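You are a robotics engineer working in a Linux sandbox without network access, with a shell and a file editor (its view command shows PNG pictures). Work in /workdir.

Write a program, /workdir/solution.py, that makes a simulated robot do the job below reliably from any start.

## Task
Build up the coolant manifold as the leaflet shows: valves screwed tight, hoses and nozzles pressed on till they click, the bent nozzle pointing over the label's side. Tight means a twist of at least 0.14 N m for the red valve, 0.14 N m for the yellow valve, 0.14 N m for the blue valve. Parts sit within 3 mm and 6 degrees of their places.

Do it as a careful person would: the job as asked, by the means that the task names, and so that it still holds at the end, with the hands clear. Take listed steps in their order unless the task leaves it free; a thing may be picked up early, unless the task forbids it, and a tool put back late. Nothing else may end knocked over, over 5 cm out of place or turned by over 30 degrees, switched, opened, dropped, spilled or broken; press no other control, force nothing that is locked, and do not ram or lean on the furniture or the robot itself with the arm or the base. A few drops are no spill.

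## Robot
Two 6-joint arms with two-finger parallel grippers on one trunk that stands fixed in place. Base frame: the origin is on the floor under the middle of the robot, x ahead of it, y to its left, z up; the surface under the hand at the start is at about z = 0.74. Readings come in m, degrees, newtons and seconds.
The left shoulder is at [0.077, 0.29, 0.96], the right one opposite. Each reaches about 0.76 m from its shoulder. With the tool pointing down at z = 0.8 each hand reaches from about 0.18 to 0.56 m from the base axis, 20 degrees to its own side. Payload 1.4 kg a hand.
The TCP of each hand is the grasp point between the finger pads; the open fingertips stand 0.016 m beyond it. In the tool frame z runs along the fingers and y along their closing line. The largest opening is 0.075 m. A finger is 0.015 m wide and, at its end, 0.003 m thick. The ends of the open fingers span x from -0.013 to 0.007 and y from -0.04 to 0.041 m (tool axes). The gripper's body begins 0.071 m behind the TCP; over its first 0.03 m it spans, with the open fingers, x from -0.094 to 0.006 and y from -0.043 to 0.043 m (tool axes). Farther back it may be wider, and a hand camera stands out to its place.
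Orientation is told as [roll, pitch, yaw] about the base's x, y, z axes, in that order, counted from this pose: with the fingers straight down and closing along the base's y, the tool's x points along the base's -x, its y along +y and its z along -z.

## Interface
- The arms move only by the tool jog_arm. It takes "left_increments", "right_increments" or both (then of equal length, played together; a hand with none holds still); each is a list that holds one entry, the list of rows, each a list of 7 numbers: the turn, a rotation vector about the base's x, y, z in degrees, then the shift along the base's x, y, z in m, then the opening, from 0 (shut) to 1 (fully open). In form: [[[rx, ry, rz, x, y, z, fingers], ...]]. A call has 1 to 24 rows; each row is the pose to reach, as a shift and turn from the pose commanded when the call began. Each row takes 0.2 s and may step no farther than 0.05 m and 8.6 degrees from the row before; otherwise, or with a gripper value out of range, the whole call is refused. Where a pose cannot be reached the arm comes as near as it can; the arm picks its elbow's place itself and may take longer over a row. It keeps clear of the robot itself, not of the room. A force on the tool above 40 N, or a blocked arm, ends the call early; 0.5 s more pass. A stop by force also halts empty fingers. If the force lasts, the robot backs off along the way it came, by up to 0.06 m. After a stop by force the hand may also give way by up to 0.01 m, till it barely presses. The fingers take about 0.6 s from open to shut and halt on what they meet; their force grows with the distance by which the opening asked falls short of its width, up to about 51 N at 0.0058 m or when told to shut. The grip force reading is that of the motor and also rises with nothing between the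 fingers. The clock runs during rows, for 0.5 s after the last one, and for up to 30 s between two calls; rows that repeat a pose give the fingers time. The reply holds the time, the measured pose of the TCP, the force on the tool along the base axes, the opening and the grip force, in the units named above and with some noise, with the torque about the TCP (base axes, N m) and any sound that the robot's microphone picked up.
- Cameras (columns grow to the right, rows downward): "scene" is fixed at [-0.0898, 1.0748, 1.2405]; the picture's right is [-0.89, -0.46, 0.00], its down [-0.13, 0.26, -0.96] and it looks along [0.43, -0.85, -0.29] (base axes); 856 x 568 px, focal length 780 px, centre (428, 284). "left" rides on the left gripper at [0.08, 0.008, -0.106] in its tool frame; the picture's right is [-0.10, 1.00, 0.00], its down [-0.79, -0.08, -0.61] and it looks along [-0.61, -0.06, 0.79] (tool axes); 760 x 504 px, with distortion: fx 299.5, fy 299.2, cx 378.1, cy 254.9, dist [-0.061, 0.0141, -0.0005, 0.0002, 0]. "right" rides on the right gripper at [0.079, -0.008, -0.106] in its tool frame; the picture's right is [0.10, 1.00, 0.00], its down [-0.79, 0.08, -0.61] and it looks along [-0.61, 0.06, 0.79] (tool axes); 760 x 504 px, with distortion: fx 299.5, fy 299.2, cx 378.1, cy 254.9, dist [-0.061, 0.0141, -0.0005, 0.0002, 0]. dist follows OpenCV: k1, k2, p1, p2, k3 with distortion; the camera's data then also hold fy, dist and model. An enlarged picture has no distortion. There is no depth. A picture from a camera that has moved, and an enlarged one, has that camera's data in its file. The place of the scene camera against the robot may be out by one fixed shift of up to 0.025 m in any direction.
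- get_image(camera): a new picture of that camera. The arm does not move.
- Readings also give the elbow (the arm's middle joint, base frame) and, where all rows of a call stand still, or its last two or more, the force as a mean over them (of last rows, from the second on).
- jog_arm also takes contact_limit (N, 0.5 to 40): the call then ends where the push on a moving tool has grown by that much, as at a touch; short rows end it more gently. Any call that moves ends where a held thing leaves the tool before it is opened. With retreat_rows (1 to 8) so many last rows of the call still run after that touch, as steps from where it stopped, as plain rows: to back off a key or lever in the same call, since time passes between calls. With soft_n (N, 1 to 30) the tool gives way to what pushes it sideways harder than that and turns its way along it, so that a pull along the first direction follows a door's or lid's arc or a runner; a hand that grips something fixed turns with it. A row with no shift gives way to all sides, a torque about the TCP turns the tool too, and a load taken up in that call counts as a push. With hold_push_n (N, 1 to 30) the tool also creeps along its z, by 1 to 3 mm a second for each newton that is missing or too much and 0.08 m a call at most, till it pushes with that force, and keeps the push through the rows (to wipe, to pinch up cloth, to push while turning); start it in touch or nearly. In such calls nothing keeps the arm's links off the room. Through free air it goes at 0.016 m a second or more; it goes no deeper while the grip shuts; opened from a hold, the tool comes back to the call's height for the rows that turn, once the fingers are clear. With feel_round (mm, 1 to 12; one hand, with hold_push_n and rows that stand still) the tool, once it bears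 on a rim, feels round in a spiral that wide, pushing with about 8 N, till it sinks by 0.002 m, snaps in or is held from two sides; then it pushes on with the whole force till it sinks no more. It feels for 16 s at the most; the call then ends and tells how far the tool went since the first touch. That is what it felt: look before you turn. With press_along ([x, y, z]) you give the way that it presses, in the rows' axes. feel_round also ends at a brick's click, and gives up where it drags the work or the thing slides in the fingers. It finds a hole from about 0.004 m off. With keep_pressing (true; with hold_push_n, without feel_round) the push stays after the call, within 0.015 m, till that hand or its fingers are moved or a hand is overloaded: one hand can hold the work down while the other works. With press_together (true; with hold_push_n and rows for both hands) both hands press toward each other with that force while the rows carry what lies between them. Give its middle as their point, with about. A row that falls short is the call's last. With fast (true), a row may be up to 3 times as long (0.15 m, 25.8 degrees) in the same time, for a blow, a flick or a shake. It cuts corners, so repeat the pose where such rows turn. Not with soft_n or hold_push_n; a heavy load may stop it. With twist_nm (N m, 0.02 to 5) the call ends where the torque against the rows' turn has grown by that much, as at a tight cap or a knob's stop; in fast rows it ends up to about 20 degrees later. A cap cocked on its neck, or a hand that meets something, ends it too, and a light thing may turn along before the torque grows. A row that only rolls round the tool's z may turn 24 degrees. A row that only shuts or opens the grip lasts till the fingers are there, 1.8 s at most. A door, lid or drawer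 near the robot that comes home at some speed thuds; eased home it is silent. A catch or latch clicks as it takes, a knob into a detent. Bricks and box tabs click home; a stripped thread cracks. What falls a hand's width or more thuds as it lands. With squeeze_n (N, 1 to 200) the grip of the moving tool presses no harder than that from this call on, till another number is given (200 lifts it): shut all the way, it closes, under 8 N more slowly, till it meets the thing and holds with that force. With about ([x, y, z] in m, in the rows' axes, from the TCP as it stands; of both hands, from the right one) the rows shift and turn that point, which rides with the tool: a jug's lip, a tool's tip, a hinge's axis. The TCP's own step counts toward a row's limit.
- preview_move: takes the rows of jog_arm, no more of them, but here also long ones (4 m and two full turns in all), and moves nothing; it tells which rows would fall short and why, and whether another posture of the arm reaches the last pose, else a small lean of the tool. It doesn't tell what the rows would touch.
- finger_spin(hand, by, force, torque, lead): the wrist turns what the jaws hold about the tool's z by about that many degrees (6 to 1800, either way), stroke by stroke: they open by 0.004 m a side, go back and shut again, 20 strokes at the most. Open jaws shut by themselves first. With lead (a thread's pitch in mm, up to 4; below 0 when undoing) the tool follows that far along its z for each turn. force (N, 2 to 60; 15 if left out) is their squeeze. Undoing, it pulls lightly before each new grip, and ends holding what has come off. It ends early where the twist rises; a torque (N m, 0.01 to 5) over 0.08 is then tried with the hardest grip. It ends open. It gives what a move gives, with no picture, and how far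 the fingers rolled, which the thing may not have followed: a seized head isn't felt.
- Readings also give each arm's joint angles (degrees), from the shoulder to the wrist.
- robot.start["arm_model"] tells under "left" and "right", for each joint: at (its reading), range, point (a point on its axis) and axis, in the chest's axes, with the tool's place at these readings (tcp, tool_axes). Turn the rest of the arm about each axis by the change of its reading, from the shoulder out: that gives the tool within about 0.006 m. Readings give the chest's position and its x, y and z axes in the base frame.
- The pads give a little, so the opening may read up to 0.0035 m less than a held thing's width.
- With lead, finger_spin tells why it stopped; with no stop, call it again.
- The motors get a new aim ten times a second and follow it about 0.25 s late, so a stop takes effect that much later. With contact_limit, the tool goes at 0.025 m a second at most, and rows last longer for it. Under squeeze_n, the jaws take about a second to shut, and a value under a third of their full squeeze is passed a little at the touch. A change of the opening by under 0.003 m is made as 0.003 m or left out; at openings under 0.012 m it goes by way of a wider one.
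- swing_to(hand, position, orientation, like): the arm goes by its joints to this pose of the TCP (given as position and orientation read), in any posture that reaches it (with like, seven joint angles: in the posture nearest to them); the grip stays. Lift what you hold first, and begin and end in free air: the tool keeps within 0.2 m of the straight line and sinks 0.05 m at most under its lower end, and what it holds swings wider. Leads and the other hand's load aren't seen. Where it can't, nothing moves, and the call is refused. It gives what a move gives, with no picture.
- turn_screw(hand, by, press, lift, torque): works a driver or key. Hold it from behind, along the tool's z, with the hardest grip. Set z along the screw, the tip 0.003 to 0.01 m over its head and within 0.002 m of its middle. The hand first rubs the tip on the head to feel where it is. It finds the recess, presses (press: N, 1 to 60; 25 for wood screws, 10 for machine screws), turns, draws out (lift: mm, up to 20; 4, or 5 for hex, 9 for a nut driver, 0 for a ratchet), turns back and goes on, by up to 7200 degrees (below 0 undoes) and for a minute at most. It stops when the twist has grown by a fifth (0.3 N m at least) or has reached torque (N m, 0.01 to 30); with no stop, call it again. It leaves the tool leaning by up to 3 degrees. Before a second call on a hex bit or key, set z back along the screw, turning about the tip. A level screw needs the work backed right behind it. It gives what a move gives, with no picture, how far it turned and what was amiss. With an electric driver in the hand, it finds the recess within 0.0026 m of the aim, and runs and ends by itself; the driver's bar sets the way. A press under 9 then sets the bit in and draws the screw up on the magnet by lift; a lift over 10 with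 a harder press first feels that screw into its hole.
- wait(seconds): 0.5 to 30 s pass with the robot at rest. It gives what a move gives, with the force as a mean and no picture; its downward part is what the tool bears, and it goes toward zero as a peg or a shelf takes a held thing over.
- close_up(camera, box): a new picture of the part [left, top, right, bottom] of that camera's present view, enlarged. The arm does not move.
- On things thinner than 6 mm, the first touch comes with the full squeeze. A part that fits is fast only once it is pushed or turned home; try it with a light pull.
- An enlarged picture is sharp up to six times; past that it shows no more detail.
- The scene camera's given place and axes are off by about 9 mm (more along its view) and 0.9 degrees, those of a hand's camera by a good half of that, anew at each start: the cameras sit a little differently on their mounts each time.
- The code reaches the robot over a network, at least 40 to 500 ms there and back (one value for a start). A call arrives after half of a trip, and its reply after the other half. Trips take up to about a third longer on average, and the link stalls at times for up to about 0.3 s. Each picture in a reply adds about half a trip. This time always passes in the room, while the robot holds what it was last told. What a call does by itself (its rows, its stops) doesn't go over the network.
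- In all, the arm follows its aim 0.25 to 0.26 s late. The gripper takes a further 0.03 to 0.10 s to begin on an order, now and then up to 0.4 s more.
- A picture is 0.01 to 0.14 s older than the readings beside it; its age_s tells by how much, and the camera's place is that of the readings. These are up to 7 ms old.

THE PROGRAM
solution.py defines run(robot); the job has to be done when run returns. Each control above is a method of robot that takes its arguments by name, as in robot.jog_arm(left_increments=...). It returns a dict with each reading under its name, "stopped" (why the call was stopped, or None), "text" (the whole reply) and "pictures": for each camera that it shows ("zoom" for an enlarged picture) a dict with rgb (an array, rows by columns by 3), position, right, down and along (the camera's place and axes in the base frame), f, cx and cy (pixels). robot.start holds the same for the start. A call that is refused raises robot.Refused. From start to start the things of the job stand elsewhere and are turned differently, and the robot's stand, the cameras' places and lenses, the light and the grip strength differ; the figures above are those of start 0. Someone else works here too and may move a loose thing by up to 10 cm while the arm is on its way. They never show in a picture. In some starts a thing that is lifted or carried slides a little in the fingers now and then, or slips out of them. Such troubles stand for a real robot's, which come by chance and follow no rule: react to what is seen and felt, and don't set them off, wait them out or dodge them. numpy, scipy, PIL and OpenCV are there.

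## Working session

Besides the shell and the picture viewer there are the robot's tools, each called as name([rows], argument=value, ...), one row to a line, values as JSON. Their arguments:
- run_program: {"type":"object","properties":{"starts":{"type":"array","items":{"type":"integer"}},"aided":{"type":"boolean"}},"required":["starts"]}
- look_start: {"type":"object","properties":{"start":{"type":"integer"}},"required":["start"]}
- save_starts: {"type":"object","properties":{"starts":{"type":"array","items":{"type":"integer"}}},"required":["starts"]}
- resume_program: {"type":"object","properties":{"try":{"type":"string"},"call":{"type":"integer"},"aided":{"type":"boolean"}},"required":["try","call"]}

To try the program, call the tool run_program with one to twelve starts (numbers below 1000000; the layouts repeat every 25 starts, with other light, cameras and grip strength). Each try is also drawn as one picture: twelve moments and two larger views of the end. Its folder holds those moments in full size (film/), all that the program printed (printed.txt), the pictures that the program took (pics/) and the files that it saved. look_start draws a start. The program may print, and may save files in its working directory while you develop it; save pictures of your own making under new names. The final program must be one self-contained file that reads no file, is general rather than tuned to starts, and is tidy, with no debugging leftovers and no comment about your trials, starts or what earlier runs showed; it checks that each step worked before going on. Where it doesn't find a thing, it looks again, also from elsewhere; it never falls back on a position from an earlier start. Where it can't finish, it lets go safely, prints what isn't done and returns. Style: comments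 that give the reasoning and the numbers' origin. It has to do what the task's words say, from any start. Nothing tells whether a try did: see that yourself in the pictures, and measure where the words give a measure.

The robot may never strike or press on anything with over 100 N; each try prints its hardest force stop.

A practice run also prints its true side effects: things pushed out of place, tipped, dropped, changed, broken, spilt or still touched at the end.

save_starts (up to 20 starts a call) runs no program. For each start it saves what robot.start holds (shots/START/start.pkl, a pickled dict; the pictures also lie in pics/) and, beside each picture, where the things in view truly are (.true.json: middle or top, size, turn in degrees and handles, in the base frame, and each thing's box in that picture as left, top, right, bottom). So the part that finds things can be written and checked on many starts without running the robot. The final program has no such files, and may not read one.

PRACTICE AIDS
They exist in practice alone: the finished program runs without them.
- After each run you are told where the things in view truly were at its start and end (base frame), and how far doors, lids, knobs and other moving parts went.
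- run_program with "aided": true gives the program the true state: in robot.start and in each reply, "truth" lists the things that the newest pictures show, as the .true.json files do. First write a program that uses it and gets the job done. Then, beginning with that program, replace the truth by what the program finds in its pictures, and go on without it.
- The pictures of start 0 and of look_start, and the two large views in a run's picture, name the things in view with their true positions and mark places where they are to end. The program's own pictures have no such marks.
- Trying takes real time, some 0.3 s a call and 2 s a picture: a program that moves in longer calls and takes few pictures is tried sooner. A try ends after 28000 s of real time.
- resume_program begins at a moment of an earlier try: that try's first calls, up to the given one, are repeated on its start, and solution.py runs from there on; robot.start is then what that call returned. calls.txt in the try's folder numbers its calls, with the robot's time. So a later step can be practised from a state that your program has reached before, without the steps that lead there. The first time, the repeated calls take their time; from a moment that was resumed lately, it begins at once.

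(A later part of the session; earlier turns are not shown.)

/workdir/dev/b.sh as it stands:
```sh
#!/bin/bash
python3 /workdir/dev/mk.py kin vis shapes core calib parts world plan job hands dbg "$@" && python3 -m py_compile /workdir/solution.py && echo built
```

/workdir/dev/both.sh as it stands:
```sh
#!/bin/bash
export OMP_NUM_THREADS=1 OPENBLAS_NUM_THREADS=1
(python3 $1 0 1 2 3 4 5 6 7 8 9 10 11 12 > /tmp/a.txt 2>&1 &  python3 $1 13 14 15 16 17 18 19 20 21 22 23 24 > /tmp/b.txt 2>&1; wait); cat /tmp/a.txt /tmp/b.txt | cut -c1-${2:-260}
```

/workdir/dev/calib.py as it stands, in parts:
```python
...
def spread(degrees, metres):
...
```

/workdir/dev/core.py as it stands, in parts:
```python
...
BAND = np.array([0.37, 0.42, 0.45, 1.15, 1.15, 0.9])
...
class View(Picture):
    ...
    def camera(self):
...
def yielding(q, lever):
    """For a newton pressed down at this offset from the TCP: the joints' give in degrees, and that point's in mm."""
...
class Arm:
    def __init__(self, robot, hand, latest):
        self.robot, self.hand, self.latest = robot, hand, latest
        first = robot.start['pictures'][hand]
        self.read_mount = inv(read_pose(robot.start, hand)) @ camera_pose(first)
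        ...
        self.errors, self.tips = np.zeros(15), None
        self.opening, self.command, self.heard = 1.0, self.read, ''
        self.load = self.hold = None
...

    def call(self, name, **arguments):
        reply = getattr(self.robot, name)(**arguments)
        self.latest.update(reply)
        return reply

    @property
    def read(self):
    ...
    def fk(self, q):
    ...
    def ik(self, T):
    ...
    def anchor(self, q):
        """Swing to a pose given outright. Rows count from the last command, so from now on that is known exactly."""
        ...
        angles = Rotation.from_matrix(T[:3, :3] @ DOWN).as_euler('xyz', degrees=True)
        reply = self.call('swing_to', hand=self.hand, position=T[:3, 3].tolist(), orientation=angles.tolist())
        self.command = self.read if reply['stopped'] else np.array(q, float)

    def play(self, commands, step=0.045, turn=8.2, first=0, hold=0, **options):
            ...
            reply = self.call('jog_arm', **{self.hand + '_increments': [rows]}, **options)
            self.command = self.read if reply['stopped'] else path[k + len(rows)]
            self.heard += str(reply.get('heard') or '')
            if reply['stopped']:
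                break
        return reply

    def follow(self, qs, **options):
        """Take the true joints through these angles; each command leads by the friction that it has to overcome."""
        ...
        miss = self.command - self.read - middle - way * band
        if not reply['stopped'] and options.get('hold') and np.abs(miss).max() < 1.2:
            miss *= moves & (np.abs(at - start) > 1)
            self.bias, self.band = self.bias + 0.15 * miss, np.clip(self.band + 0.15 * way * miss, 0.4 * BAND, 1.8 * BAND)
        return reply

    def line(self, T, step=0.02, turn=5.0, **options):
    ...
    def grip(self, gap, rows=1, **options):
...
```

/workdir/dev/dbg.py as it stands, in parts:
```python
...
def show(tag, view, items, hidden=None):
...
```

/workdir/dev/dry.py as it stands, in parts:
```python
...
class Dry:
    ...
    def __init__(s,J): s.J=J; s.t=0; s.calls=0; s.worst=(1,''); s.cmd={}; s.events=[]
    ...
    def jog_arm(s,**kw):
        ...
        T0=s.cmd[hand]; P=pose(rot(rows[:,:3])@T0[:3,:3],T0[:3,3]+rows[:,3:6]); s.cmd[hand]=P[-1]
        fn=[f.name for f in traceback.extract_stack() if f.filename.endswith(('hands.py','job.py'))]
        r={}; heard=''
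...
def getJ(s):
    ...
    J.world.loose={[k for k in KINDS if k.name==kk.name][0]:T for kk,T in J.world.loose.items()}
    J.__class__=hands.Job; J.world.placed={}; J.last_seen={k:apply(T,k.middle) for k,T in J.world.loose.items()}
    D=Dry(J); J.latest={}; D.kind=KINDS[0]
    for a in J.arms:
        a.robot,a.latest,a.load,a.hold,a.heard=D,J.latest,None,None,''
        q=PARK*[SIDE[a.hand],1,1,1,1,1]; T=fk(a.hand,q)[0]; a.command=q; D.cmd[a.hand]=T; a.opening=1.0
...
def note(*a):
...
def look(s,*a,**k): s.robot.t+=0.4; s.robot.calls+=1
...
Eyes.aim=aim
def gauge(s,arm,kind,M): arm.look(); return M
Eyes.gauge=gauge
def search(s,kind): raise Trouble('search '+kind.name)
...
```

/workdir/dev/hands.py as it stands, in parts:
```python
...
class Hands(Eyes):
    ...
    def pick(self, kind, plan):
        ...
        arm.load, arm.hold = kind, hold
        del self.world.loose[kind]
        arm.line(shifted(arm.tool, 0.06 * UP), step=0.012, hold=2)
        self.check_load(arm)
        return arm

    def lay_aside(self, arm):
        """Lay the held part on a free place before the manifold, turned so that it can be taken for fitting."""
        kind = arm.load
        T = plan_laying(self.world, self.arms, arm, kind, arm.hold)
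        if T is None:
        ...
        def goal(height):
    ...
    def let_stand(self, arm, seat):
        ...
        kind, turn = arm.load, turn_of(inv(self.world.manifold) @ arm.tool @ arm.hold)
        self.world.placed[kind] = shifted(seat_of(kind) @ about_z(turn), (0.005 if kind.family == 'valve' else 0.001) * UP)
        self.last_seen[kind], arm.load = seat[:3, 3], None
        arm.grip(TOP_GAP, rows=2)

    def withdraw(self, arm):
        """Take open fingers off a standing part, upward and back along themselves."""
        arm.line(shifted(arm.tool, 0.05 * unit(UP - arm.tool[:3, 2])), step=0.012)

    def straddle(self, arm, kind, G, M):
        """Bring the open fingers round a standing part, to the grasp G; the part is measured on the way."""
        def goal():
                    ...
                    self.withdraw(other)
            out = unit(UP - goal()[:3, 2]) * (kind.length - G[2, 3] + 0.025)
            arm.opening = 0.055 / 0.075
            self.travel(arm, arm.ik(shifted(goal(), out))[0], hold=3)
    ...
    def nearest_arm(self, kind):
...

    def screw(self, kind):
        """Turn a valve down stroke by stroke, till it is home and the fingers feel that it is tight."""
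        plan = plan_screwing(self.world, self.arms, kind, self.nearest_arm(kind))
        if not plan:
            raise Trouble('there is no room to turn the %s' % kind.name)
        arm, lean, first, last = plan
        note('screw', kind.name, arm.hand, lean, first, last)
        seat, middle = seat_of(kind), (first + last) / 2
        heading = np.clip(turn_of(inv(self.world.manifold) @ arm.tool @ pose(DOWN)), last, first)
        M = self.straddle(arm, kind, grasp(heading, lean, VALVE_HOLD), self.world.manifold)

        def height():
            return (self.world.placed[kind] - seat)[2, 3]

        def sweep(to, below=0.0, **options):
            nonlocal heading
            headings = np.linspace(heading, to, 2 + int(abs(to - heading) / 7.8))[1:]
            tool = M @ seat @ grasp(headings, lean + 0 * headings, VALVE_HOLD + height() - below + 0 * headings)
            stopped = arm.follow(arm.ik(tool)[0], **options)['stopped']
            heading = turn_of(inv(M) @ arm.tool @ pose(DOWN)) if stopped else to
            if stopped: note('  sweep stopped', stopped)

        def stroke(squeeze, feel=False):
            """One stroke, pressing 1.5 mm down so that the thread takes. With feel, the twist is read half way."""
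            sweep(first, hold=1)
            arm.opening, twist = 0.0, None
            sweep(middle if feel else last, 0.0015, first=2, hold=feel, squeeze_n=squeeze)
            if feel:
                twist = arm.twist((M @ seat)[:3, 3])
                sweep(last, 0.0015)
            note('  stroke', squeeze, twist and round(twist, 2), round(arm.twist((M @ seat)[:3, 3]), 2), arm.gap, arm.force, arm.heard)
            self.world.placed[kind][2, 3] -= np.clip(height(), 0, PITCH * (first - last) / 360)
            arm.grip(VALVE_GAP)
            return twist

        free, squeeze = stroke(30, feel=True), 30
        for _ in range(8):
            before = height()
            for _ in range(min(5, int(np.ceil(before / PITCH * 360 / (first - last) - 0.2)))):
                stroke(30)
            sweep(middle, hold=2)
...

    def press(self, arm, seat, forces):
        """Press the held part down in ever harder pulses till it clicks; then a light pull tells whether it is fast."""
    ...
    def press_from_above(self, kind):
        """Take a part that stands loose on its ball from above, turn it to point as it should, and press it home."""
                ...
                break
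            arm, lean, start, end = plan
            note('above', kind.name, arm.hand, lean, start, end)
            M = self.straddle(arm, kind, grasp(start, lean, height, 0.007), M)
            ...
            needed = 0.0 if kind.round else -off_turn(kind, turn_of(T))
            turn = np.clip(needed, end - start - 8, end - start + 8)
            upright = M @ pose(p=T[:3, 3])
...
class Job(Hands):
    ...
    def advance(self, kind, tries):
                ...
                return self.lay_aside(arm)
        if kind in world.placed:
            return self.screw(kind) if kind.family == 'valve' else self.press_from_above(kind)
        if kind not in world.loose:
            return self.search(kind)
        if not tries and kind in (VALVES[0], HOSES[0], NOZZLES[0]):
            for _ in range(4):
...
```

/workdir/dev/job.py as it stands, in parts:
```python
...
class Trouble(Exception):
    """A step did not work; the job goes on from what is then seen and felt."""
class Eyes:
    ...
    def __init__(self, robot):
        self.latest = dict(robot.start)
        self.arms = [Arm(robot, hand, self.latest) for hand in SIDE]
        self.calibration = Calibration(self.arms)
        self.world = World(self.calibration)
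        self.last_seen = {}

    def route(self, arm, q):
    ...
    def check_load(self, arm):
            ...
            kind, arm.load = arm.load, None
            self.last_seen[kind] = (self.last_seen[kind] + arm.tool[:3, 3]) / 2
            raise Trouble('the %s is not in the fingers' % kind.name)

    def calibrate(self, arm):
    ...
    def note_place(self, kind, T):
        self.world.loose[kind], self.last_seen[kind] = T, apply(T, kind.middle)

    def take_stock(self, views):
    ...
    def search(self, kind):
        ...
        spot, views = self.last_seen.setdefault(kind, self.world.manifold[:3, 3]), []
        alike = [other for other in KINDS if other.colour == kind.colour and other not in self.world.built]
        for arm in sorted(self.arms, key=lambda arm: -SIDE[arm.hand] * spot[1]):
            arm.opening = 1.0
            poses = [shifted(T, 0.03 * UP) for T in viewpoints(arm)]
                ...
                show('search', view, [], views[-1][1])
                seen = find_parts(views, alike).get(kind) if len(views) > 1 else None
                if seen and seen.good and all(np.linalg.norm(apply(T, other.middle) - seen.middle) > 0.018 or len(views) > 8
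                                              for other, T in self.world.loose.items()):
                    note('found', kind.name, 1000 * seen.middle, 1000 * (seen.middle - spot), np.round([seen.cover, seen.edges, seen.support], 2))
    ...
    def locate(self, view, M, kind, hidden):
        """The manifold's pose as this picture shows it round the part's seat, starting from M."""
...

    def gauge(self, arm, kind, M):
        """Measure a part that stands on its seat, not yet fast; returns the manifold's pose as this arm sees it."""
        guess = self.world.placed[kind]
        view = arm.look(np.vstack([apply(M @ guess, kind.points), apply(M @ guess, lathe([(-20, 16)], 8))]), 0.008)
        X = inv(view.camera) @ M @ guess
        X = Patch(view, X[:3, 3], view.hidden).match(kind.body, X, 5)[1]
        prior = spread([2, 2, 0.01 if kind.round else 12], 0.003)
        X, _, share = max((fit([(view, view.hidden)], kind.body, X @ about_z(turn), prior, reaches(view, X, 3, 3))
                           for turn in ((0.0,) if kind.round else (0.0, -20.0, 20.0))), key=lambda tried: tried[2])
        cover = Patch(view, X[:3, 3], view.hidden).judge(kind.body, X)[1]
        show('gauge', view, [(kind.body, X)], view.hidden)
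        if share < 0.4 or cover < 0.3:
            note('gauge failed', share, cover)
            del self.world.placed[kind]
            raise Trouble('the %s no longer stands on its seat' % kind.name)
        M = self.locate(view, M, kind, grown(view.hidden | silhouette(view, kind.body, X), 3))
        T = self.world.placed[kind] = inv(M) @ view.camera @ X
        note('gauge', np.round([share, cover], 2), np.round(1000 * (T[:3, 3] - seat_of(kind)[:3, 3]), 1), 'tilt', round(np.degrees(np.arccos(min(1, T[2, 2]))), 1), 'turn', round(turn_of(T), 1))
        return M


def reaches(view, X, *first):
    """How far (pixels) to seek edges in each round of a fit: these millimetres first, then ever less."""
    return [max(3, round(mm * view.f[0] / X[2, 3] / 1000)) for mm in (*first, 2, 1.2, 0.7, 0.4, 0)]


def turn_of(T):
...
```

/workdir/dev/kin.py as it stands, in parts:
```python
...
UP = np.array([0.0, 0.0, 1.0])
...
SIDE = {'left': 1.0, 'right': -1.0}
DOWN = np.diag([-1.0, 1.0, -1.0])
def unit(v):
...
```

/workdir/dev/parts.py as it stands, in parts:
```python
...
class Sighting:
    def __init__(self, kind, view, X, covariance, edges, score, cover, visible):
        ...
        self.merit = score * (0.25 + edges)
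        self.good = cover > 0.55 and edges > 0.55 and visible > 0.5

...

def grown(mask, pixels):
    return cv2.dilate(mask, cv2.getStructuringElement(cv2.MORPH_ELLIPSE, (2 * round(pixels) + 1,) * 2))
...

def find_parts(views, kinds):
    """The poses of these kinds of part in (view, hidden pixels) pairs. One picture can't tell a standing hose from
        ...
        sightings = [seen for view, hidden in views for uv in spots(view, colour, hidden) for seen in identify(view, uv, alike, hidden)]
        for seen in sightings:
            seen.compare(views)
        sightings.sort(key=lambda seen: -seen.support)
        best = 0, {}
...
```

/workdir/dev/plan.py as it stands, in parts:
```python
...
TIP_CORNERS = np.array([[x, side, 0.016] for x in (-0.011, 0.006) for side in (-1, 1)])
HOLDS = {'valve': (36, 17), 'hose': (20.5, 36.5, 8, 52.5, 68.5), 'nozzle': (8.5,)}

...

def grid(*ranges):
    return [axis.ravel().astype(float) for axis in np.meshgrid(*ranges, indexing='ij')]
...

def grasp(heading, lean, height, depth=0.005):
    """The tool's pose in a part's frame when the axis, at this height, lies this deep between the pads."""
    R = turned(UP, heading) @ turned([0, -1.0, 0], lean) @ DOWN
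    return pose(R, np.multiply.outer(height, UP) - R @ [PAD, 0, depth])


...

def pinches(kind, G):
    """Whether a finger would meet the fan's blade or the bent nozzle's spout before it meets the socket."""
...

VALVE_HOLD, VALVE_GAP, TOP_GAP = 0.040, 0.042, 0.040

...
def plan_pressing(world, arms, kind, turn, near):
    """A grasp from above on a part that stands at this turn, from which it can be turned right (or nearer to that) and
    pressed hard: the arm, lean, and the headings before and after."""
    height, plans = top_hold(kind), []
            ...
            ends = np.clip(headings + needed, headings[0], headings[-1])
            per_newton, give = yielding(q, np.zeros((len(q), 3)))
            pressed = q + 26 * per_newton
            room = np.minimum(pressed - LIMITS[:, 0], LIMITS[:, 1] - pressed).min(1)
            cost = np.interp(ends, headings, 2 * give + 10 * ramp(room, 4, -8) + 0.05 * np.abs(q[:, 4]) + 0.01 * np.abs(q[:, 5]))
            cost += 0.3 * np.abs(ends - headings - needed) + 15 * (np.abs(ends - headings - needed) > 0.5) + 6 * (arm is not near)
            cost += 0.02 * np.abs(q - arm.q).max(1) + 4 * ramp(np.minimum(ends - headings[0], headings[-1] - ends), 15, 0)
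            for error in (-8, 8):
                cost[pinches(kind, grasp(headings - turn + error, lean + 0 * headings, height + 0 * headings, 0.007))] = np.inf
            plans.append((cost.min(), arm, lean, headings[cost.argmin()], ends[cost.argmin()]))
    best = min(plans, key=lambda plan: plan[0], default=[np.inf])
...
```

```bash
cd /workdir/dev; cp core.py job.py hands.py plan.py parts.py old/; python3 - <<'E'
import re
def sub(f,a,b,n=1):
    s=open(f).read(); assert s.count(a)>=1,(f,a); open(f,'w').write(s.replace(a,b) if n==0 else s.replace(a,b,n))
# --- core: stops reset both arms' commands
sub('core.py','''    def __init__(self, robot, hand, latest):
        self.robot, self.hand, self.latest = robot, hand, latest
''','''    def __init__(self, robot, hand, latest, both):
        self.robot, self.hand, self.latest, self.both = robot, hand, latest, both
''')
sub('core.py',"self.opening, self.command, self.heard = 1.0, self.read, ''","self.opening, self.command, self.anchored, self.heard = 1.0, self.read, False, ''")
sub('core.py','''        reply = getattr(self.robot, name)(**arguments)
        self.latest.update(reply)
        return reply
''','''        """A stop makes the measured poses of both arms their commanded ones, which are then known only roughly."""
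        reply = getattr(self.robot, name)(**arguments)
        self.latest.update(reply)
        if reply['stopped']:
            for arm in self.both:
                arm.command, arm.anchored = arm.read, False
        return reply
''')
sub('core.py','''        reply = self.call('swing_to', hand=self.hand, position=T[:3, 3].tolist(), orientation=angles.tolist())
        self.command = self.read if reply['stopped'] else np.array(q, float)
''','''        try:
            if not self.call('swing_to', hand=self.hand, position=T[:3, 3].tolist(), orientation=angles.tolist(),
                             like=list(self.latest[self.hand + '_joint angles']))['stopped']:
                self.command, self.anchored = np.array(q, float), True
        except self.robot.Refused as refusal:
            note('swing refused', refusal)
''')
sub('core.py','''            self.command = self.read if reply['stopped'] else path[k + len(rows)]
            self.heard += str(reply.get('heard') or '')
            if reply['stopped']:
                break
''','''            self.heard += str(reply.get('heard') or '')
            if reply['stopped']:
                break
            self.command = path[k + len(rows)]
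''')
sub('core.py','''        if not reply['stopped'] and options.get('hold') and np.abs(miss).max() < 1.2:
            miss *= moves & (np.abs(at - start) > 1)
            self.bias, self.band = self.bias + 0.15 * miss, np.clip(self.band + 0.15 * way * miss, 0.4 * BAND, 1.8 * BAND)
''','''        if not reply['stopped'] and options.get('hold'):
            plausible, miss = np.abs(miss).max() < 1.2, miss * (moves & (np.abs(at - start) > 1))
            if not self.anchored:
                self.command = self.command - miss
            elif plausible:
                self.bias, self.band = self.bias + 0.15 * miss, np.clip(self.band + 0.15 * way * miss, 0.4 * BAND, 1.8 * BAND)
''')
# --- job
sub('job.py','''        self.arms = [Arm(robot, hand, self.latest) for hand in SIDE]
''','''        self.arms = []
        self.arms += [Arm(robot, hand, self.latest, self.arms) for hand in SIDE]
''')
sub('job.py',"        self.last_seen = {}\n","        self.last_seen, self.lost = {}, set(KINDS)\n")
sub('job.py','''            self.check_load(arm)
            if not stopped:
                return
''','''            self.check_load(arm)
            if not stopped:
                if not arm.anchored:
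                    arm.anchor(arm.command)
                    note('anchored', 1000 * arm.miss(arm.fk(q)))
                return
''')
sub('job.py','''            self.last_seen[kind] = (self.last_seen[kind] + arm.tool[:3, 3]) / 2
            raise Trouble('the %s is not in the fingers' % kind.name)
''','''            self.last_seen[kind] = arm.tool[:3, 3]
            self.lose(kind, 'is not in the fingers')

    def lose(self, kind, how):
        """The part has to be sought; till it is found, its old place still counts as taken."""
        self.lost.add(kind)
        raise Trouble('the %s %s' % (kind.name, how))
''')
sub('job.py','''        self.world.loose[kind], self.last_seen[kind] = T, apply(T, kind.middle)
''','''        """Enter where a part is: standing on its seat, or loose."""
        world, own = self.world, inv(self.world.manifold) @ T
        for places in (world.loose, world.placed):
            places.pop(kind, None)
        if np.linalg.norm(own[:3, 3] - resting(kind)[:3, 3]) < 0.009 and own[2, 2] > 0.9:
            world.placed[kind] = resting(kind, turn_of(own))
        else:
            world.loose[kind] = T
        self.last_seen[kind] = apply(T, kind.middle)
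        self.lost.discard(kind)
''')
sub('job.py','''        alike = [other for other in KINDS if other.colour == kind.colour and other not in self.world.built]
''','''        alike = [other for other in KINDS if other.colour == kind.colour and other not in self.world.built]
        seats = {kind: [self.world.manifold @ resting(kind, turn) for turn in range(0, 1 if kind.round else 360, 30)]}
''')
sub('job.py',"seen = find_parts(views, alike).get(kind) if len(views) > 1 else None","seen = find_parts(views, alike, seats).get(kind) if len(views) > 1 else None")
sub('job.py','''                if seen and seen.good and all(np.linalg.norm(apply(T, other.middle) - seen.middle) > 0.018 or len(views) > 8
                                              for other, T in self.world.loose.items()):''','''                if seen and seen.good and all(np.linalg.norm(apply(T, other.middle) - seen.middle) > 0.018 or len(views) > 8
                                              for other, T in self.world.loose.items() if other not in self.lost):''')
sub('job.py','''            del self.world.loose[kind]
            raise Trouble('the %s is not where it was' % kind.name)
''','''            self.lose(kind, 'is not where it was')
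''')
s=open('job.py').read()
a=s.index('    def gauge('); b=s.index('def reaches(')
s=s[:a]+'''    def gauge(self, arm, kind, M):
        """Measure a part that stands on its seat, not yet fast; returns the manifold's pose as this arm sees it."""
        guess = self.world.placed[kind]
        view = arm.look(np.vstack([apply(M @ guess, kind.points), apply(M @ guess, lathe([(-20, 16)], 8))]), 0.008)
        whole = placed([piece for piece in self.world.fixed_body() if piece[1]], inv(guess)) + kind.body
        X = inv(view.camera) @ M @ guess
        X = Patch(view, X[:3, 3], view.hidden).match(whole, X, 6)[1]
        M = self.locate(view, view.camera @ X @ inv(guess), kind, grown(view.hidden | silhouette(view, kind.body, X), 5))
        X = inv(view.camera) @ M @ guess
        prior = spread([3, 3, 0.01 if kind.round else 12], [0.0015, 0.0015, 0.003])
        starts = [pose(p=dz * UP) for dz in (0, -0.002, 0.002)] if kind.round else about_z([0, -20, 20])
        X, _, share = max((fit([(view, view.hidden)], kind.body, X @ start, prior, reaches(view, X, 3)) for start in starts), key=lambda tried: tried[2])
        cover = Patch(view, X[:3, 3], view.hidden).judge(kind.body, X)[1]
        show('gauge', view, [(kind.body, X)], view.hidden)
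        if share < 0.4 or cover < 0.3:
            note('gauge failed', share, cover)
            self.lose(kind, 'no longer stands on its seat')
        # Distances along the line of sight are the least sure, so the part is moved along it onto the seat's axis.
        T, eye = inv(M) @ view.camera @ X, apply(inv(M), view.camera[:3, 3])
        sight, off = apply(T, kind.middle) - eye, T[:3, 3] - seat_of(kind)[:3, 3]
        T = self.world.placed[kind] = shifted(T, -sight * (off[:2] @ sight[:2]) / (sight[:2] @ sight[:2] + 0.02 ** 2))
        note('gauge', np.round([share, cover], 2), np.round(1000 * off, 1), np.round(1000 * (T[:3, 3] - seat_of(kind)[:3, 3]), 1), 'tilt', round(np.degrees(np.arccos(min(1, T[2, 2]))), 1), 'turn', round(turn_of(T), 1))
        return M


'''+s[b:]
open('job.py','w').write(s)
# --- parts
sub('parts.py',"self.good = cover > 0.55 and edges > 0.55 and visible > 0.5","self.good = min(cover, edges) > (0.55 if visible > 0.5 else 0.68) and visible > 0.25")
sub('parts.py',"def find_parts(views, kinds):","def find_parts(views, kinds, seats=None):")
sub('parts.py','''        for seen in sightings:
            seen.compare(views)
''','''        for (view, hidden), kind in itertools.product(views, alike):
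            sightings += on_seat(view, hidden, kind, (seats or {}).get(kind, []))
        for seen in sightings:
            seen.compare(views)
''')
sub('parts.py','''def grown(mask, pixels):''','''def on_seat(view, hidden, kind, poses):
    """The reading, if there is one, that the part stands at one of these poses."""
    X = [inv(view.camera) @ T for T in poses]
    if not X or not view.inside(view.project(apply(X[0], kind.middle)), 10):
        return []
    patch = Patch(view, apply(X[0], kind.middle), hidden)
    X = max((patch.match(kind.body, start, 4) for start in X), key=lambda tried: tried[0])[1]
    seen = refine(kind, view, X, hidden, degrees=[4, 4, 10], metres=0.003)
    return [seen] if seen.cover > 0.4 and seen.edges > 0.45 else []


def grown(mask, pixels):''')
# --- plan
sub('plan.py',"HOLDS = {'valve': (36, 17)","HOLDS = {'valve': (40, 17)")
sub('plan.py','''def grid(*ranges):''','''def resting(kind, turn=0.0):
    """Where the part stands before it is fast: a valve 5 mm higher, on its thread; a socket 1 mm."""
    return shifted(seat_of(kind) @ about_z(turn), (0.005 if kind.family == 'valve' else 0.001) * UP)


def grid(*ranges):''')
sub('plan.py','''def grasp(heading, lean, height, depth=0.005):
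    """The tool's pose in a part's frame when the axis, at this height, lies this deep between the pads."""
    R = turned(UP, heading) @ turned([0, -1.0, 0], lean) @ DOWN
    return pose(R, np.multiply.outer(height, UP) - R @ [PAD, 0, depth])
''','''def grasp(heading, lean, height, depth=0.005, across=PAD):
    """The tool's pose in a part's frame when the axis, at this height, lies this deep between the pads."""
    R = turned(UP, heading) @ turned([0, -1.0, 0], lean) @ DOWN
    return pose(R, np.multiply.outer(height, UP) - R @ [across, 0, depth])
''')
# --- hands
s=open('hands.py').read()
a=s.index('    def screw('); b=s.index('    def press(')
s=s[:a]+'''    def screw(self, kind):
        """Turn a valve down stroke by stroke, till the fingers slip on it under a twist well over the one asked for."""
        plan = plan_screwing(self.world, self.arms, kind, self.nearest_arm(kind))
        if not plan:
            raise Trouble('there is no room to turn the %s' % kind.name)
        arm, lean, first, last = plan
        note('screw', kind.name, arm.hand, lean, first, last)
        seat, heading = seat_of(kind), np.clip(turn_of(inv(self.world.manifold) @ arm.tool @ pose(DOWN)), last + 30, first - 30)
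        M = self.straddle(arm, kind, grasp(heading, lean, VALVE_HOLD, across=-0.006), self.world.manifold)
        gauged = heading

        def height():
            return (self.world.placed[kind] - seat)[2, 3]

        def sweep(to, below=0.0, **options):
            """Turn the hand about the valve to this heading; gives the twist that it meets there."""
            nonlocal heading
            headings = np.linspace(heading, to, 2 + int(abs(to - heading) / 7.8))[1:]
            tool = M @ seat @ grasp(headings, lean + 0 * headings, VALVE_HOLD + height() - below + 0 * headings, across=-0.006)
            stopped = arm.follow(arm.ik(tool)[0], **options)['stopped']
            heading = turn_of(inv(M) @ arm.tool @ pose(DOWN)) if stopped else to
            if stopped: note('  sweep stopped', stopped)
            return arm.twist((M @ seat)[:3, 3])

        def stroke(free, squeeze):
            """One stroke, pressing 1.5 mm down so that the thread takes; whether it ended tight. Slipping fingers walk off
            the valve, so within 1.2 mm of home the twist is read every 35 degrees. It has to be high twice running."""
            sweep(first, hold=1)
            arm.opening, high, options = 0.0, 0, dict(first=2, squeeze_n=squeeze)
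            while heading > last + 5 and high < 2:
                leg = min(heading - last, 15 if high else max(35, 360 * (height() - 0.0012) / PITCH))
                twist = sweep(heading - leg, 0.0015, hold=1, **options) - free
                note('  leg', round(leg), round(twist, 2), arm.gap, arm.force, 1000 * (arm.tool - M @ seat @ grasp(heading, lean, VALVE_HOLD + height(), across=-0.006))[:3, 3], arm.heard)
                if arm.gap < 0.012:
                    break
                high, options = high + 1 if twist > TIGHT else 0, {}
                self.world.placed[kind][2, 3] -= np.clip(height(), 0, PITCH * leg / 360)
            arm.grip(VALVE_GAP)
            return high == 2

        free = np.clip(sweep(heading - 25, hold=1), 0, 0.15)
        note('  free', round(free, 2))
        for squeeze in (38, 38, 45, 50, 50):
            tight = any(stroke(free, squeeze) for _ in range(2 + int(height() / PITCH * 360 / (first - last))))
            sweep(gauged, hold=2)
            M = self.gauge(arm, kind, M)
            if tight and height() < 0.0015:
                self.world.built[kind] = seat
                del self.world.placed[kind]
                return self.withdraw(arm)
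            self.world.placed[kind][2, 3] = seat[2, 3] + np.clip(height(), 0, 0.006)
        raise Trouble('the %s does not come tight' % kind.name)

'''+s[b:]
open('hands.py','w').write(s)
sub('plan.py',"VALVE_HOLD, VALVE_GAP, TOP_GAP = 0.040, 0.042, 0.040","VALVE_HOLD, VALVE_GAP, TOP_GAP, TIGHT = 0.040, 0.042, 0.040, 0.2")
sub('hands.py',"        self.world.placed[kind] = shifted(seat_of(kind) @ about_z(turn), (0.005 if kind.family == 'valve' else 0.001) * UP)\n","        self.world.placed[kind] = resting(kind, turn)\n")
sub('hands.py','''        if kind in world.placed:
            return self.screw(kind) if kind.family == 'valve' else self.press_from_above(kind)
        if kind not in world.loose:
            return self.search(kind)
''','''        if self.lost:
            return self.search(min(self.lost, key=KINDS.index))
        if kind in world.placed:
            return self.screw(kind) if kind.family == 'valve' else self.press_from_above(kind)
''')
E
grep -n "lost" *.py | grep -v "^old" | head -20; sed -i 's/J.world.placed={};/J.world.placed={}; J.lost=set();/; s/a.robot,a.latest,a.load/a.both=J.arms; a.anchored=True; a.robot,a.latest,a.load/' dry.py;  OMP_NUM_THREADS=1 python3 dry.py -v 16 2>&1 | cut -c1-320 | tail -12
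```

```text
hands.py:290:        if self.lost:
hands.py:291:            return self.search(min(self.lost, key=KINDS.index))
job.py:19:        self.last_seen, self.lost = {}, set(KINDS)
job.py:52:        self.lost.add(kind)
job.py:108:        self.lost.discard(kind)
job.py:134:                                              for other, T in self.world.loose.items() if other not in self.lost):
[338 773] next fan nozzle 7.4 0.7
[341 781] pick fan nozzle right cost 7.4 gap 0.036 slant 0 lean 85 q [ 24.  35. 124.  20.  19. -96.]
[347 790] put fan nozzle [1.56] [30.]
[358 808] above fan nozzle right 45.0 100.0 69.99975120047645
[368 828] above fan nozzle right 30.0 70.0 70.00259235015719
[376 842] next bent nozzle 7.4 0.5
[378 848] pick bent nozzle right cost 7.4 gap 0.036 slant 12 lean 75 q [ -5.  58.  81.  60.  20. -71.]
[384 858] put bent nozzle [2.17] [270.]
[395 875] above bent nozzle right 55.0 60.0 95.0
[404 890] above bent nozzle right 20.0 -40.0 7.115386529599419
[414 911] above bent nozzle right 15.0 15.0 14.999489897551229
L16 ok cpu 18 sim 925 calls 422 lays 5 above 5 early [] risky [('red valve', np.float64(15.1))] trouble [] touch ['bent nozzle/advance.press_from_above -6', 'bent nozzle/press_from_above.let_stand -6', 'bent nozzle/straddle.withdraw 1', 'jet nozzle/advance.press 0', 'jet nozzle/advance.press 2', 'jet nozzle/pick.travel
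```

```bash
cd /workdir/dev; python3 - <<'E'
def sub(f,a,b,n=1):
    s=open(f).read(); assert s.count(a)>=1,(f,a); open(f,'w').write(s.replace(a,b) if n==0 else s.replace(a,b,n))
sub('plan.py','''    pressed hard: the arm, lean, and the headings before and after."""''','''    pressed hard: the arm, lean, heading, and the least and the greatest heading that it may be turned to."""''')
sub('plan.py','''            per_newton, give = yielding(q, np.zeros((len(q), 3)))
''','''            per_newton, give = yielding(q, np.zeros((len(q), 3)))
            tool = arm.fk(q)
            way = np.minimum(*(world.clearance(shifted(tool, far * way_out(tool)), padded(hand_balls(gap)), column_of(kind))
                               for far, gap in ((0.025, TOP_GAP), (0.055, WIDE_GAP))))
            way = 20 * ramp(way, 0.01, -0.005) ** 2 + 20 * ramp(arm.ik(shifted(tool, 0.055 * way_out(tool)))[1], 5, -5)
''')
sub('plan.py',"cost = np.interp(ends, headings, 2 * give + 10 * ramp(room, 4, -8)","cost = way + np.interp(ends, headings, way + 2 * give + 10 * ramp(room, 4, -8)")
sub('plan.py',"plans.append((cost.min(), arm, lean, headings[cost.argmin()], ends[cost.argmin()]))","plans.append((cost.min(), arm, lean, headings[cost.argmin()], headings[0], headings[-1]))")
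sub('plan.py',"VALVE_HOLD, VALVE_GAP, TOP_GAP, TIGHT = 0.040, 0.042, 0.040, 0.2","VALVE_HOLD, VALVE_GAP, TOP_GAP, WIDE_GAP, TIGHT = 0.040, 0.042, 0.040, 0.052, 0.2")
sub('plan.py','''def pinches(kind, G):''','''def way_out(tool):
    """The way to take open fingers off a standing part: upward and back along themselves."""
    return unit(UP - tool[..., :3, 2])


def pinches(kind, G):''')
sub('hands.py','''        """Take open fingers off a standing part, upward and back along themselves."""
        arm.line(shifted(arm.tool, 0.05 * unit(UP - arm.tool[:3, 2])), step=0.012)''','''        arm.line(shifted(arm.tool, 0.055 * way_out(arm.tool)), step=0.012)''')
sub('hands.py',"out = unit(UP - goal()[:3, 2]) * (kind.length - G[2, 3] + 0.025)","out = way_out(goal()) * (kind.length - G[2, 3] + 0.025)")
sub('hands.py',"arm.opening = 0.055 / 0.075","arm.opening = WIDE_GAP / 0.075")
sub('hands.py',"arm, lean, start, end = plan\n            note('above', kind.name, arm.hand, lean, start, end)","arm, lean, start, low, high = plan\n            note('above', kind.name, arm.hand, lean, start, low, high)")
sub('hands.py',"turn = np.clip(needed, end - start - 8, end - start + 8)","turn = np.clip(needed, low - start, high - start)")
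E
./b.sh y1; OMP_NUM_THREADS=1 python3 dry.py -v 16 2>&1 | cut -c1-420 | tail -8; nohup ./both.sh dry.py 900 > /tmp/dry.txt 2>&1 &
```

```text
built
[368 827] above fan nozzle right 30.0 70.0 -25.0 90.0
[376 842] next bent nozzle 7.4 0.5
[378 848] pick bent nozzle right cost 7.4 gap 0.036 slant 12 lean 75 q [ -5.  58.  81.  60.  20. -71.]
[384 858] put bent nozzle [2.17] [270.]
[395 875] above bent nozzle right 55.0 60.0 -50.0 95.0
[404 890] above bent nozzle right 40.0 -45.0 -50.0 95.0
[414 910] above bent nozzle right 20.0 10.0 -40.0 85.0
L16 ok cpu 18 sim 924 calls 422 lays 5 above 5 early [] risky [('red valve', np.float64(15.1))] trouble [] touch ['bent nozzle/advance.press_from_above 2', 'bent nozzle/press_from_above.press 2', 'jet nozzle/advance.press 0', 'jet nozzle/advance.press 2', 'jet nozzle/pick.travel 0', 'jet nozzle/put.go 2']
```

run_program(starts=[0,3,5,11])

```text
start 0: the program ran to its end; ended at 2846 s after 1538 calls; force stops 0; side effects: coolant nozzle0 is still touched; picture: runs/043_start0/film.png
truly, at the start (base frame, m): red valve middle [0.535, 0.257, 0.753], turned -179.0 degrees; long jointed hose middle [0.586, -0.301, 0.798], turned -105.0 degrees; jet nozzle middle [0.587, 0.022, 0.748], turned -7.0 degrees; yellow valve middle [0.597, 0.369, 0.753], turned -52.0 degrees; short jointed hose middle [0.407, -0.34, 0.751], turned -60.0 degrees; fan nozzle middle [0.288, -0.251, 0.749], turned -90.0 degrees; blue valve middle [0.565, 0.169, 0.753], turned 63.0 degrees; medium jointed hose middle [0.43, -0.017, 0.751], turned -55.0 degrees; bent nozzle middle [0.586, -0.052, 0.749], turned 165.0 degrees; valve block middle [0.47, 0.33, 0.748], turned -90.0 degrees; hose board middle [0.602, -0.243, 0.751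], turned -105.0 degrees
truly, at the end (base frame, m): red valve middle [0.48, 0.145, 0.804], turned 93.0 degrees; long jointed hose middle [0.48, 0.145, 0.868], turned -48.0 degrees; jet nozzle middle [0.301, 0.463, 0.998], turned 77.0 degrees; yellow valve middle [0.48, 0.07, 0.804], turned 145.0 degrees; short jointed hose middle [0.48, 0.07, 0.852], turned -129.0 degrees; fan nozzle middle [0.288, -0.251, 0.749], turned -90.0 degrees; blue valve middle [0.48, -0.005, 0.804], turned 169.0 degrees; medium jointed hose middle [0.48, -0.005, 0.86], turned -155.0 degrees; bent nozzle middle [0.586, -0.052, 0.749], turned 165.0 degrees; scrap tray middle [0.46, 0.56, 0.754], turned -90.0 degrees; valve block middle [0.47, 0.33, 0.748], turned -90.0 degrees; cone head middle [0.44, 0.72, 0.784], turned -90.0 degrees; hose board middle [0.601, -0.244, 0.751], turned -106.0 degrees
yellow valve: the yellow valve sits oddly in the fingers
yellow valve: the yellow valve does not go onto its seat
yellow valve: the yellow valve does not go onto its seat
yellow valve: the yellow valve does not go onto its seat
yellow valve: the yellow valve no longer stands on its seat
blue valve: the blue valve does not go onto its seat
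blue valve: the blue valve does not go onto its seat
blue valve: the blue valve does not go onto its seat
blue valve: the blue valve sits oddly in the fingers
blue valve: the blue valve sits oddly in the fingers
blue valve: the blue valve sits oddly in the fingers
medium hose: the medium hose sits oddly in the fingers
jet nozzle: the jet nozzle does not go onto its seat
jet nozzle: the jet nozzle is not where it was
jet nozzle: the jet nozzle lies otherwise than it seemed to
jet nozzle: the jet nozzle sits oddly in the fingers
jet nozzle: the jet nozzle sits oddly in the fingers
jet nozzle: the jet nozzle sits oddly in the fingers
jet nozzle: the jet nozzle sits oddly in the fingers
jet nozzle: the jet nozzle sits oddly in the fingers
jet nozzle: the jet nozzle sits oddly in the fingers
jet nozzle: the jet nozzle sits oddly in the fingers

start 3: the program ran to its end; ended at 1331 s after 717 calls; force stops 0; side effects: none; picture: runs/043_start3/film.png
truly, at the start (base frame, m): red valve middle [0.386, 0.175, 0.753], turned 60.0 degrees; long jointed hose middle [0.593, -0.269, 0.798], turned -65.0 degrees; jet nozzle middle [0.573, -0.077, 0.748], turned 151.0 degrees; yellow valve middle [0.329, 0.341, 0.753], turned -129.0 degrees; short jointed hose middle [0.426, -0.325, 0.751], turned 59.0 degrees; fan nozzle middle [0.545, 0.035, 0.749], turned -101.0 degrees; blue valve middle [0.541, 0.398, 0.753], turned -77.0 degrees; medium jointed hose middle [0.413, -0.005, 0.751], turned -130.0 degrees; bent nozzle middle [0.34, 0.089, 0.749], turned 79.0 degrees; valve block middle [0.47, 0.33, 0.748], turned -90.0 degrees; hose board middle [0.567, -0.215, 0.751], turned -65.0 degrees; leaflet middle [0.734, 0.146, 0.873], turned -85.0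 degrees; scrap tray middle [0.46, 0.56, 0.754], turned -90.0 degrees
truly, at the end (base frame, m): red valve middle [0.48, 0.145, 0.804], turned 175.0 degrees; long jointed hose middle [0.48, 0.145, 0.868], turned 14.0 degrees; jet nozzle middle [0.436, 0.44, 0.749], turned 163.0 degrees; yellow valve middle [0.48, 0.07, 0.804], turned -87.0 degrees; short jointed hose middle [0.48, 0.07, 0.852], turned -152.0 degrees; fan nozzle middle [0.335, -0.08, 0.749], turned 133.0 degrees; blue valve middle [0.48, -0.005, 0.804], turned 123.0 degrees; medium jointed hose middle [0.48, -0.005, 0.86], turned 132.0 degrees; bent nozzle middle [0.34, 0.089, 0.749], turned 79.0 degrees; valve block middle [0.47, 0.33, 0.748], turned -90.0 degrees; scrap tray middle [0.46, 0.56, 0.754], turned -90.0 degrees
yellow valve: the yellow valve is not in the fingers
long hose: the long hose is not where it was
jet nozzle: the jet nozzle does not go onto its seat
jet nozzle: the jet nozzle is not in the fingers
jet nozzle: the jet nozzle is not in the fingers
jet nozzle: the fingers missed the jet nozzle
jet nozzle: the jet nozzle lies otherwise than it seemed to
jet nozzle: the jet nozzle is not in the fingers
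jet nozzle: the jet nozzle sits oddly in the fingers
jet nozzle: the jet nozzle sits oddly in the fingers
jet nozzle: the jet nozzle is not in the fingers
jet nozzle: the jet nozzle sits oddly in the fingers
jet nozzle: the jet nozzle sits oddly in the fingers

start 5: the program ran to its end; ended at 2118 s after 1229 calls; force stops 1, the hardest at 40 N; side effects: coolant nozzle0 is still touched; picture: runs/043_start5/film.png
truly, at the start (base frame, m): red valve middle [0.386, 0.048, 0.753], turned 46.0 degrees; long jointed hose middle [0.6, -0.399, 0.798], turned -86.0 degrees; jet nozzle middle [0.555, -0.189, 0.748], turned -36.0 degrees; yellow valve middle [0.381, 0.184, 0.753], turned 40.0 degrees; short jointed hose middle [0.493, -0.278, 0.751], turned 45.0 degrees; fan nozzle middle [0.7, -0.328, 0.749], turned 162.0 degrees; blue valve middle [0.384, -0.068, 0.753], turned 169.0 degrees; medium jointed hose middle [0.558, -0.461, 0.751], turned 9.0 degrees; bent nozzle middle [0.595, -0.103, 0.749], turned 169.0 degrees; valve block middle [0.47, 0.18, 0.748], turned -90.0 degrees
truly, at the end (base frame, m): red valve middle [0.48, -0.005, 0.804], turned -167.0 degrees; long jointed hose middle [0.48, -0.005, 0.868], turned 5.0 degrees; jet nozzle middle [0.284, 0.476, 0.997], turned 132.0 degrees; yellow valve middle [0.48, -0.08, 0.804], turned 51.0 degrees; short jointed hose middle [0.48, -0.08, 0.852], turned -168.0 degrees; fan nozzle middle [0.7, -0.328, 0.749], turned 162.0 degrees; blue valve middle [0.48, -0.155, 0.804], turned 123.0 degrees; medium jointed hose middle [0.48, -0.155, 0.86], turned -172.0 degrees; bent nozzle middle [0.595, -0.103, 0.749], turned 169.0 degrees; cone head middle [0.44, 0.57, 0.784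], turned -90.0 degrees; scrap tray middle [0.46, 0.41, 0.754], turned -90.0 degrees; hose board middle [0.594, -0.339, 0.751], turned -87.0 degrees; valve block middle [0.47, 0.18, 0.748], turned -90.0 degrees
red valve: the red valve lies otherwise than it seemed to
yellow valve: the yellow valve is not in the fingers
jet nozzle: the jet nozzle does not go onto its seat
jet nozzle: the jet nozzle does not go onto its seat
jet nozzle: the jet nozzle does not go onto its seat
jet nozzle: the jet nozzle does not go onto its seat
jet nozzle: the jet nozzle does not go onto its seat
jet nozzle: the jet nozzle does not go onto its seat
jet nozzle: the jet nozzle sits oddly in the fingers
jet nozzle: the jet nozzle does not go onto its seat
jet nozzle: the jet nozzle is not in the fingers
jet nozzle: the fingers missed the jet nozzle
jet nozzle: the jet nozzle does not go onto its seat

start 11: the program ran to its end; ended at 1512 s after 922 calls; force stops 0; side effects: none; picture: runs/043_start11/film.png
truly, at the start (base frame, m): red valve middle [0.402, 0.259, 0.753], turned 76.0 degrees; long jointed hose middle [0.56, -0.505, 0.798], turned -58.0 degrees; jet nozzle middle [0.42, -0.053, 0.748], turned 58.0 degrees; yellow valve middle [0.559, 0.09, 0.753], turned -78.0 degrees; short jointed hose middle [0.364, -0.287, 0.751], turned 119.0 degrees; fan nozzle middle [0.276, -0.499, 0.749], turned 144.0 degrees; blue valve middle [0.62, 0.157, 0.753], turned 64.0 degrees; medium jointed hose middle [0.557, -0.264, 0.751], turned 159.0 degrees; bent nozzle middle [0.363, -0.192, 0.749], turned 76.0 degrees; valve block middle [0.47, 0.13, 0.748], turned -90.0 degrees; hose board middle [0.528, -0.454, 0.751], turned -58.0 degrees; scrap tray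 middle [0.46, 0.36, 0.754], turned -90.0 degrees
truly, at the end (base frame, m): red valve middle [0.48, -0.055, 0.804], turned 106.0 degrees; long jointed hose middle [0.48, -0.055, 0.868], turned 23.0 degrees; jet nozzle middle [0.302, -0.04, 0.748], turned -20.0 degrees; yellow valve middle [0.48, -0.13, 0.804], turned 159.0 degrees; short jointed hose middle [0.48, -0.13, 0.852], turned -157.0 degrees; fan nozzle middle [0.276, -0.499, 0.749], turned 144.0 degrees; blue valve middle [0.48, -0.205, 0.804], turned 165.0 degrees; medium jointed hose middle [0.48, -0.205, 0.86], turned -147.0 degrees; bent nozzle middle [0.363, -0.192, 0.749], turned 76.0 degrees; scrap tray middle [0.46, 0.36, 0.754], turned -90.0 degrees; hose board middle [0.528, -0.453, 0.751], turned -58.0 degrees
jet nozzle: the jet nozzle does not go onto its seat
jet nozzle: the jet nozzle sits oddly in the fingers
jet nozzle: the jet nozzle sits oddly in the fingers
jet nozzle: the jet nozzle does not go onto its seat
jet nozzle: the jet nozzle sits oddly in the fingers
jet nozzle: the jet nozzle sits oddly in the fingers
jet nozzle: the jet nozzle does not go onto its seat
jet nozzle: the jet nozzle sits oddly in the fingers
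jet nozzle: the jet nozzle sits oddly in the fingers
jet nozzle: the jet nozzle sits oddly in the fingers
```

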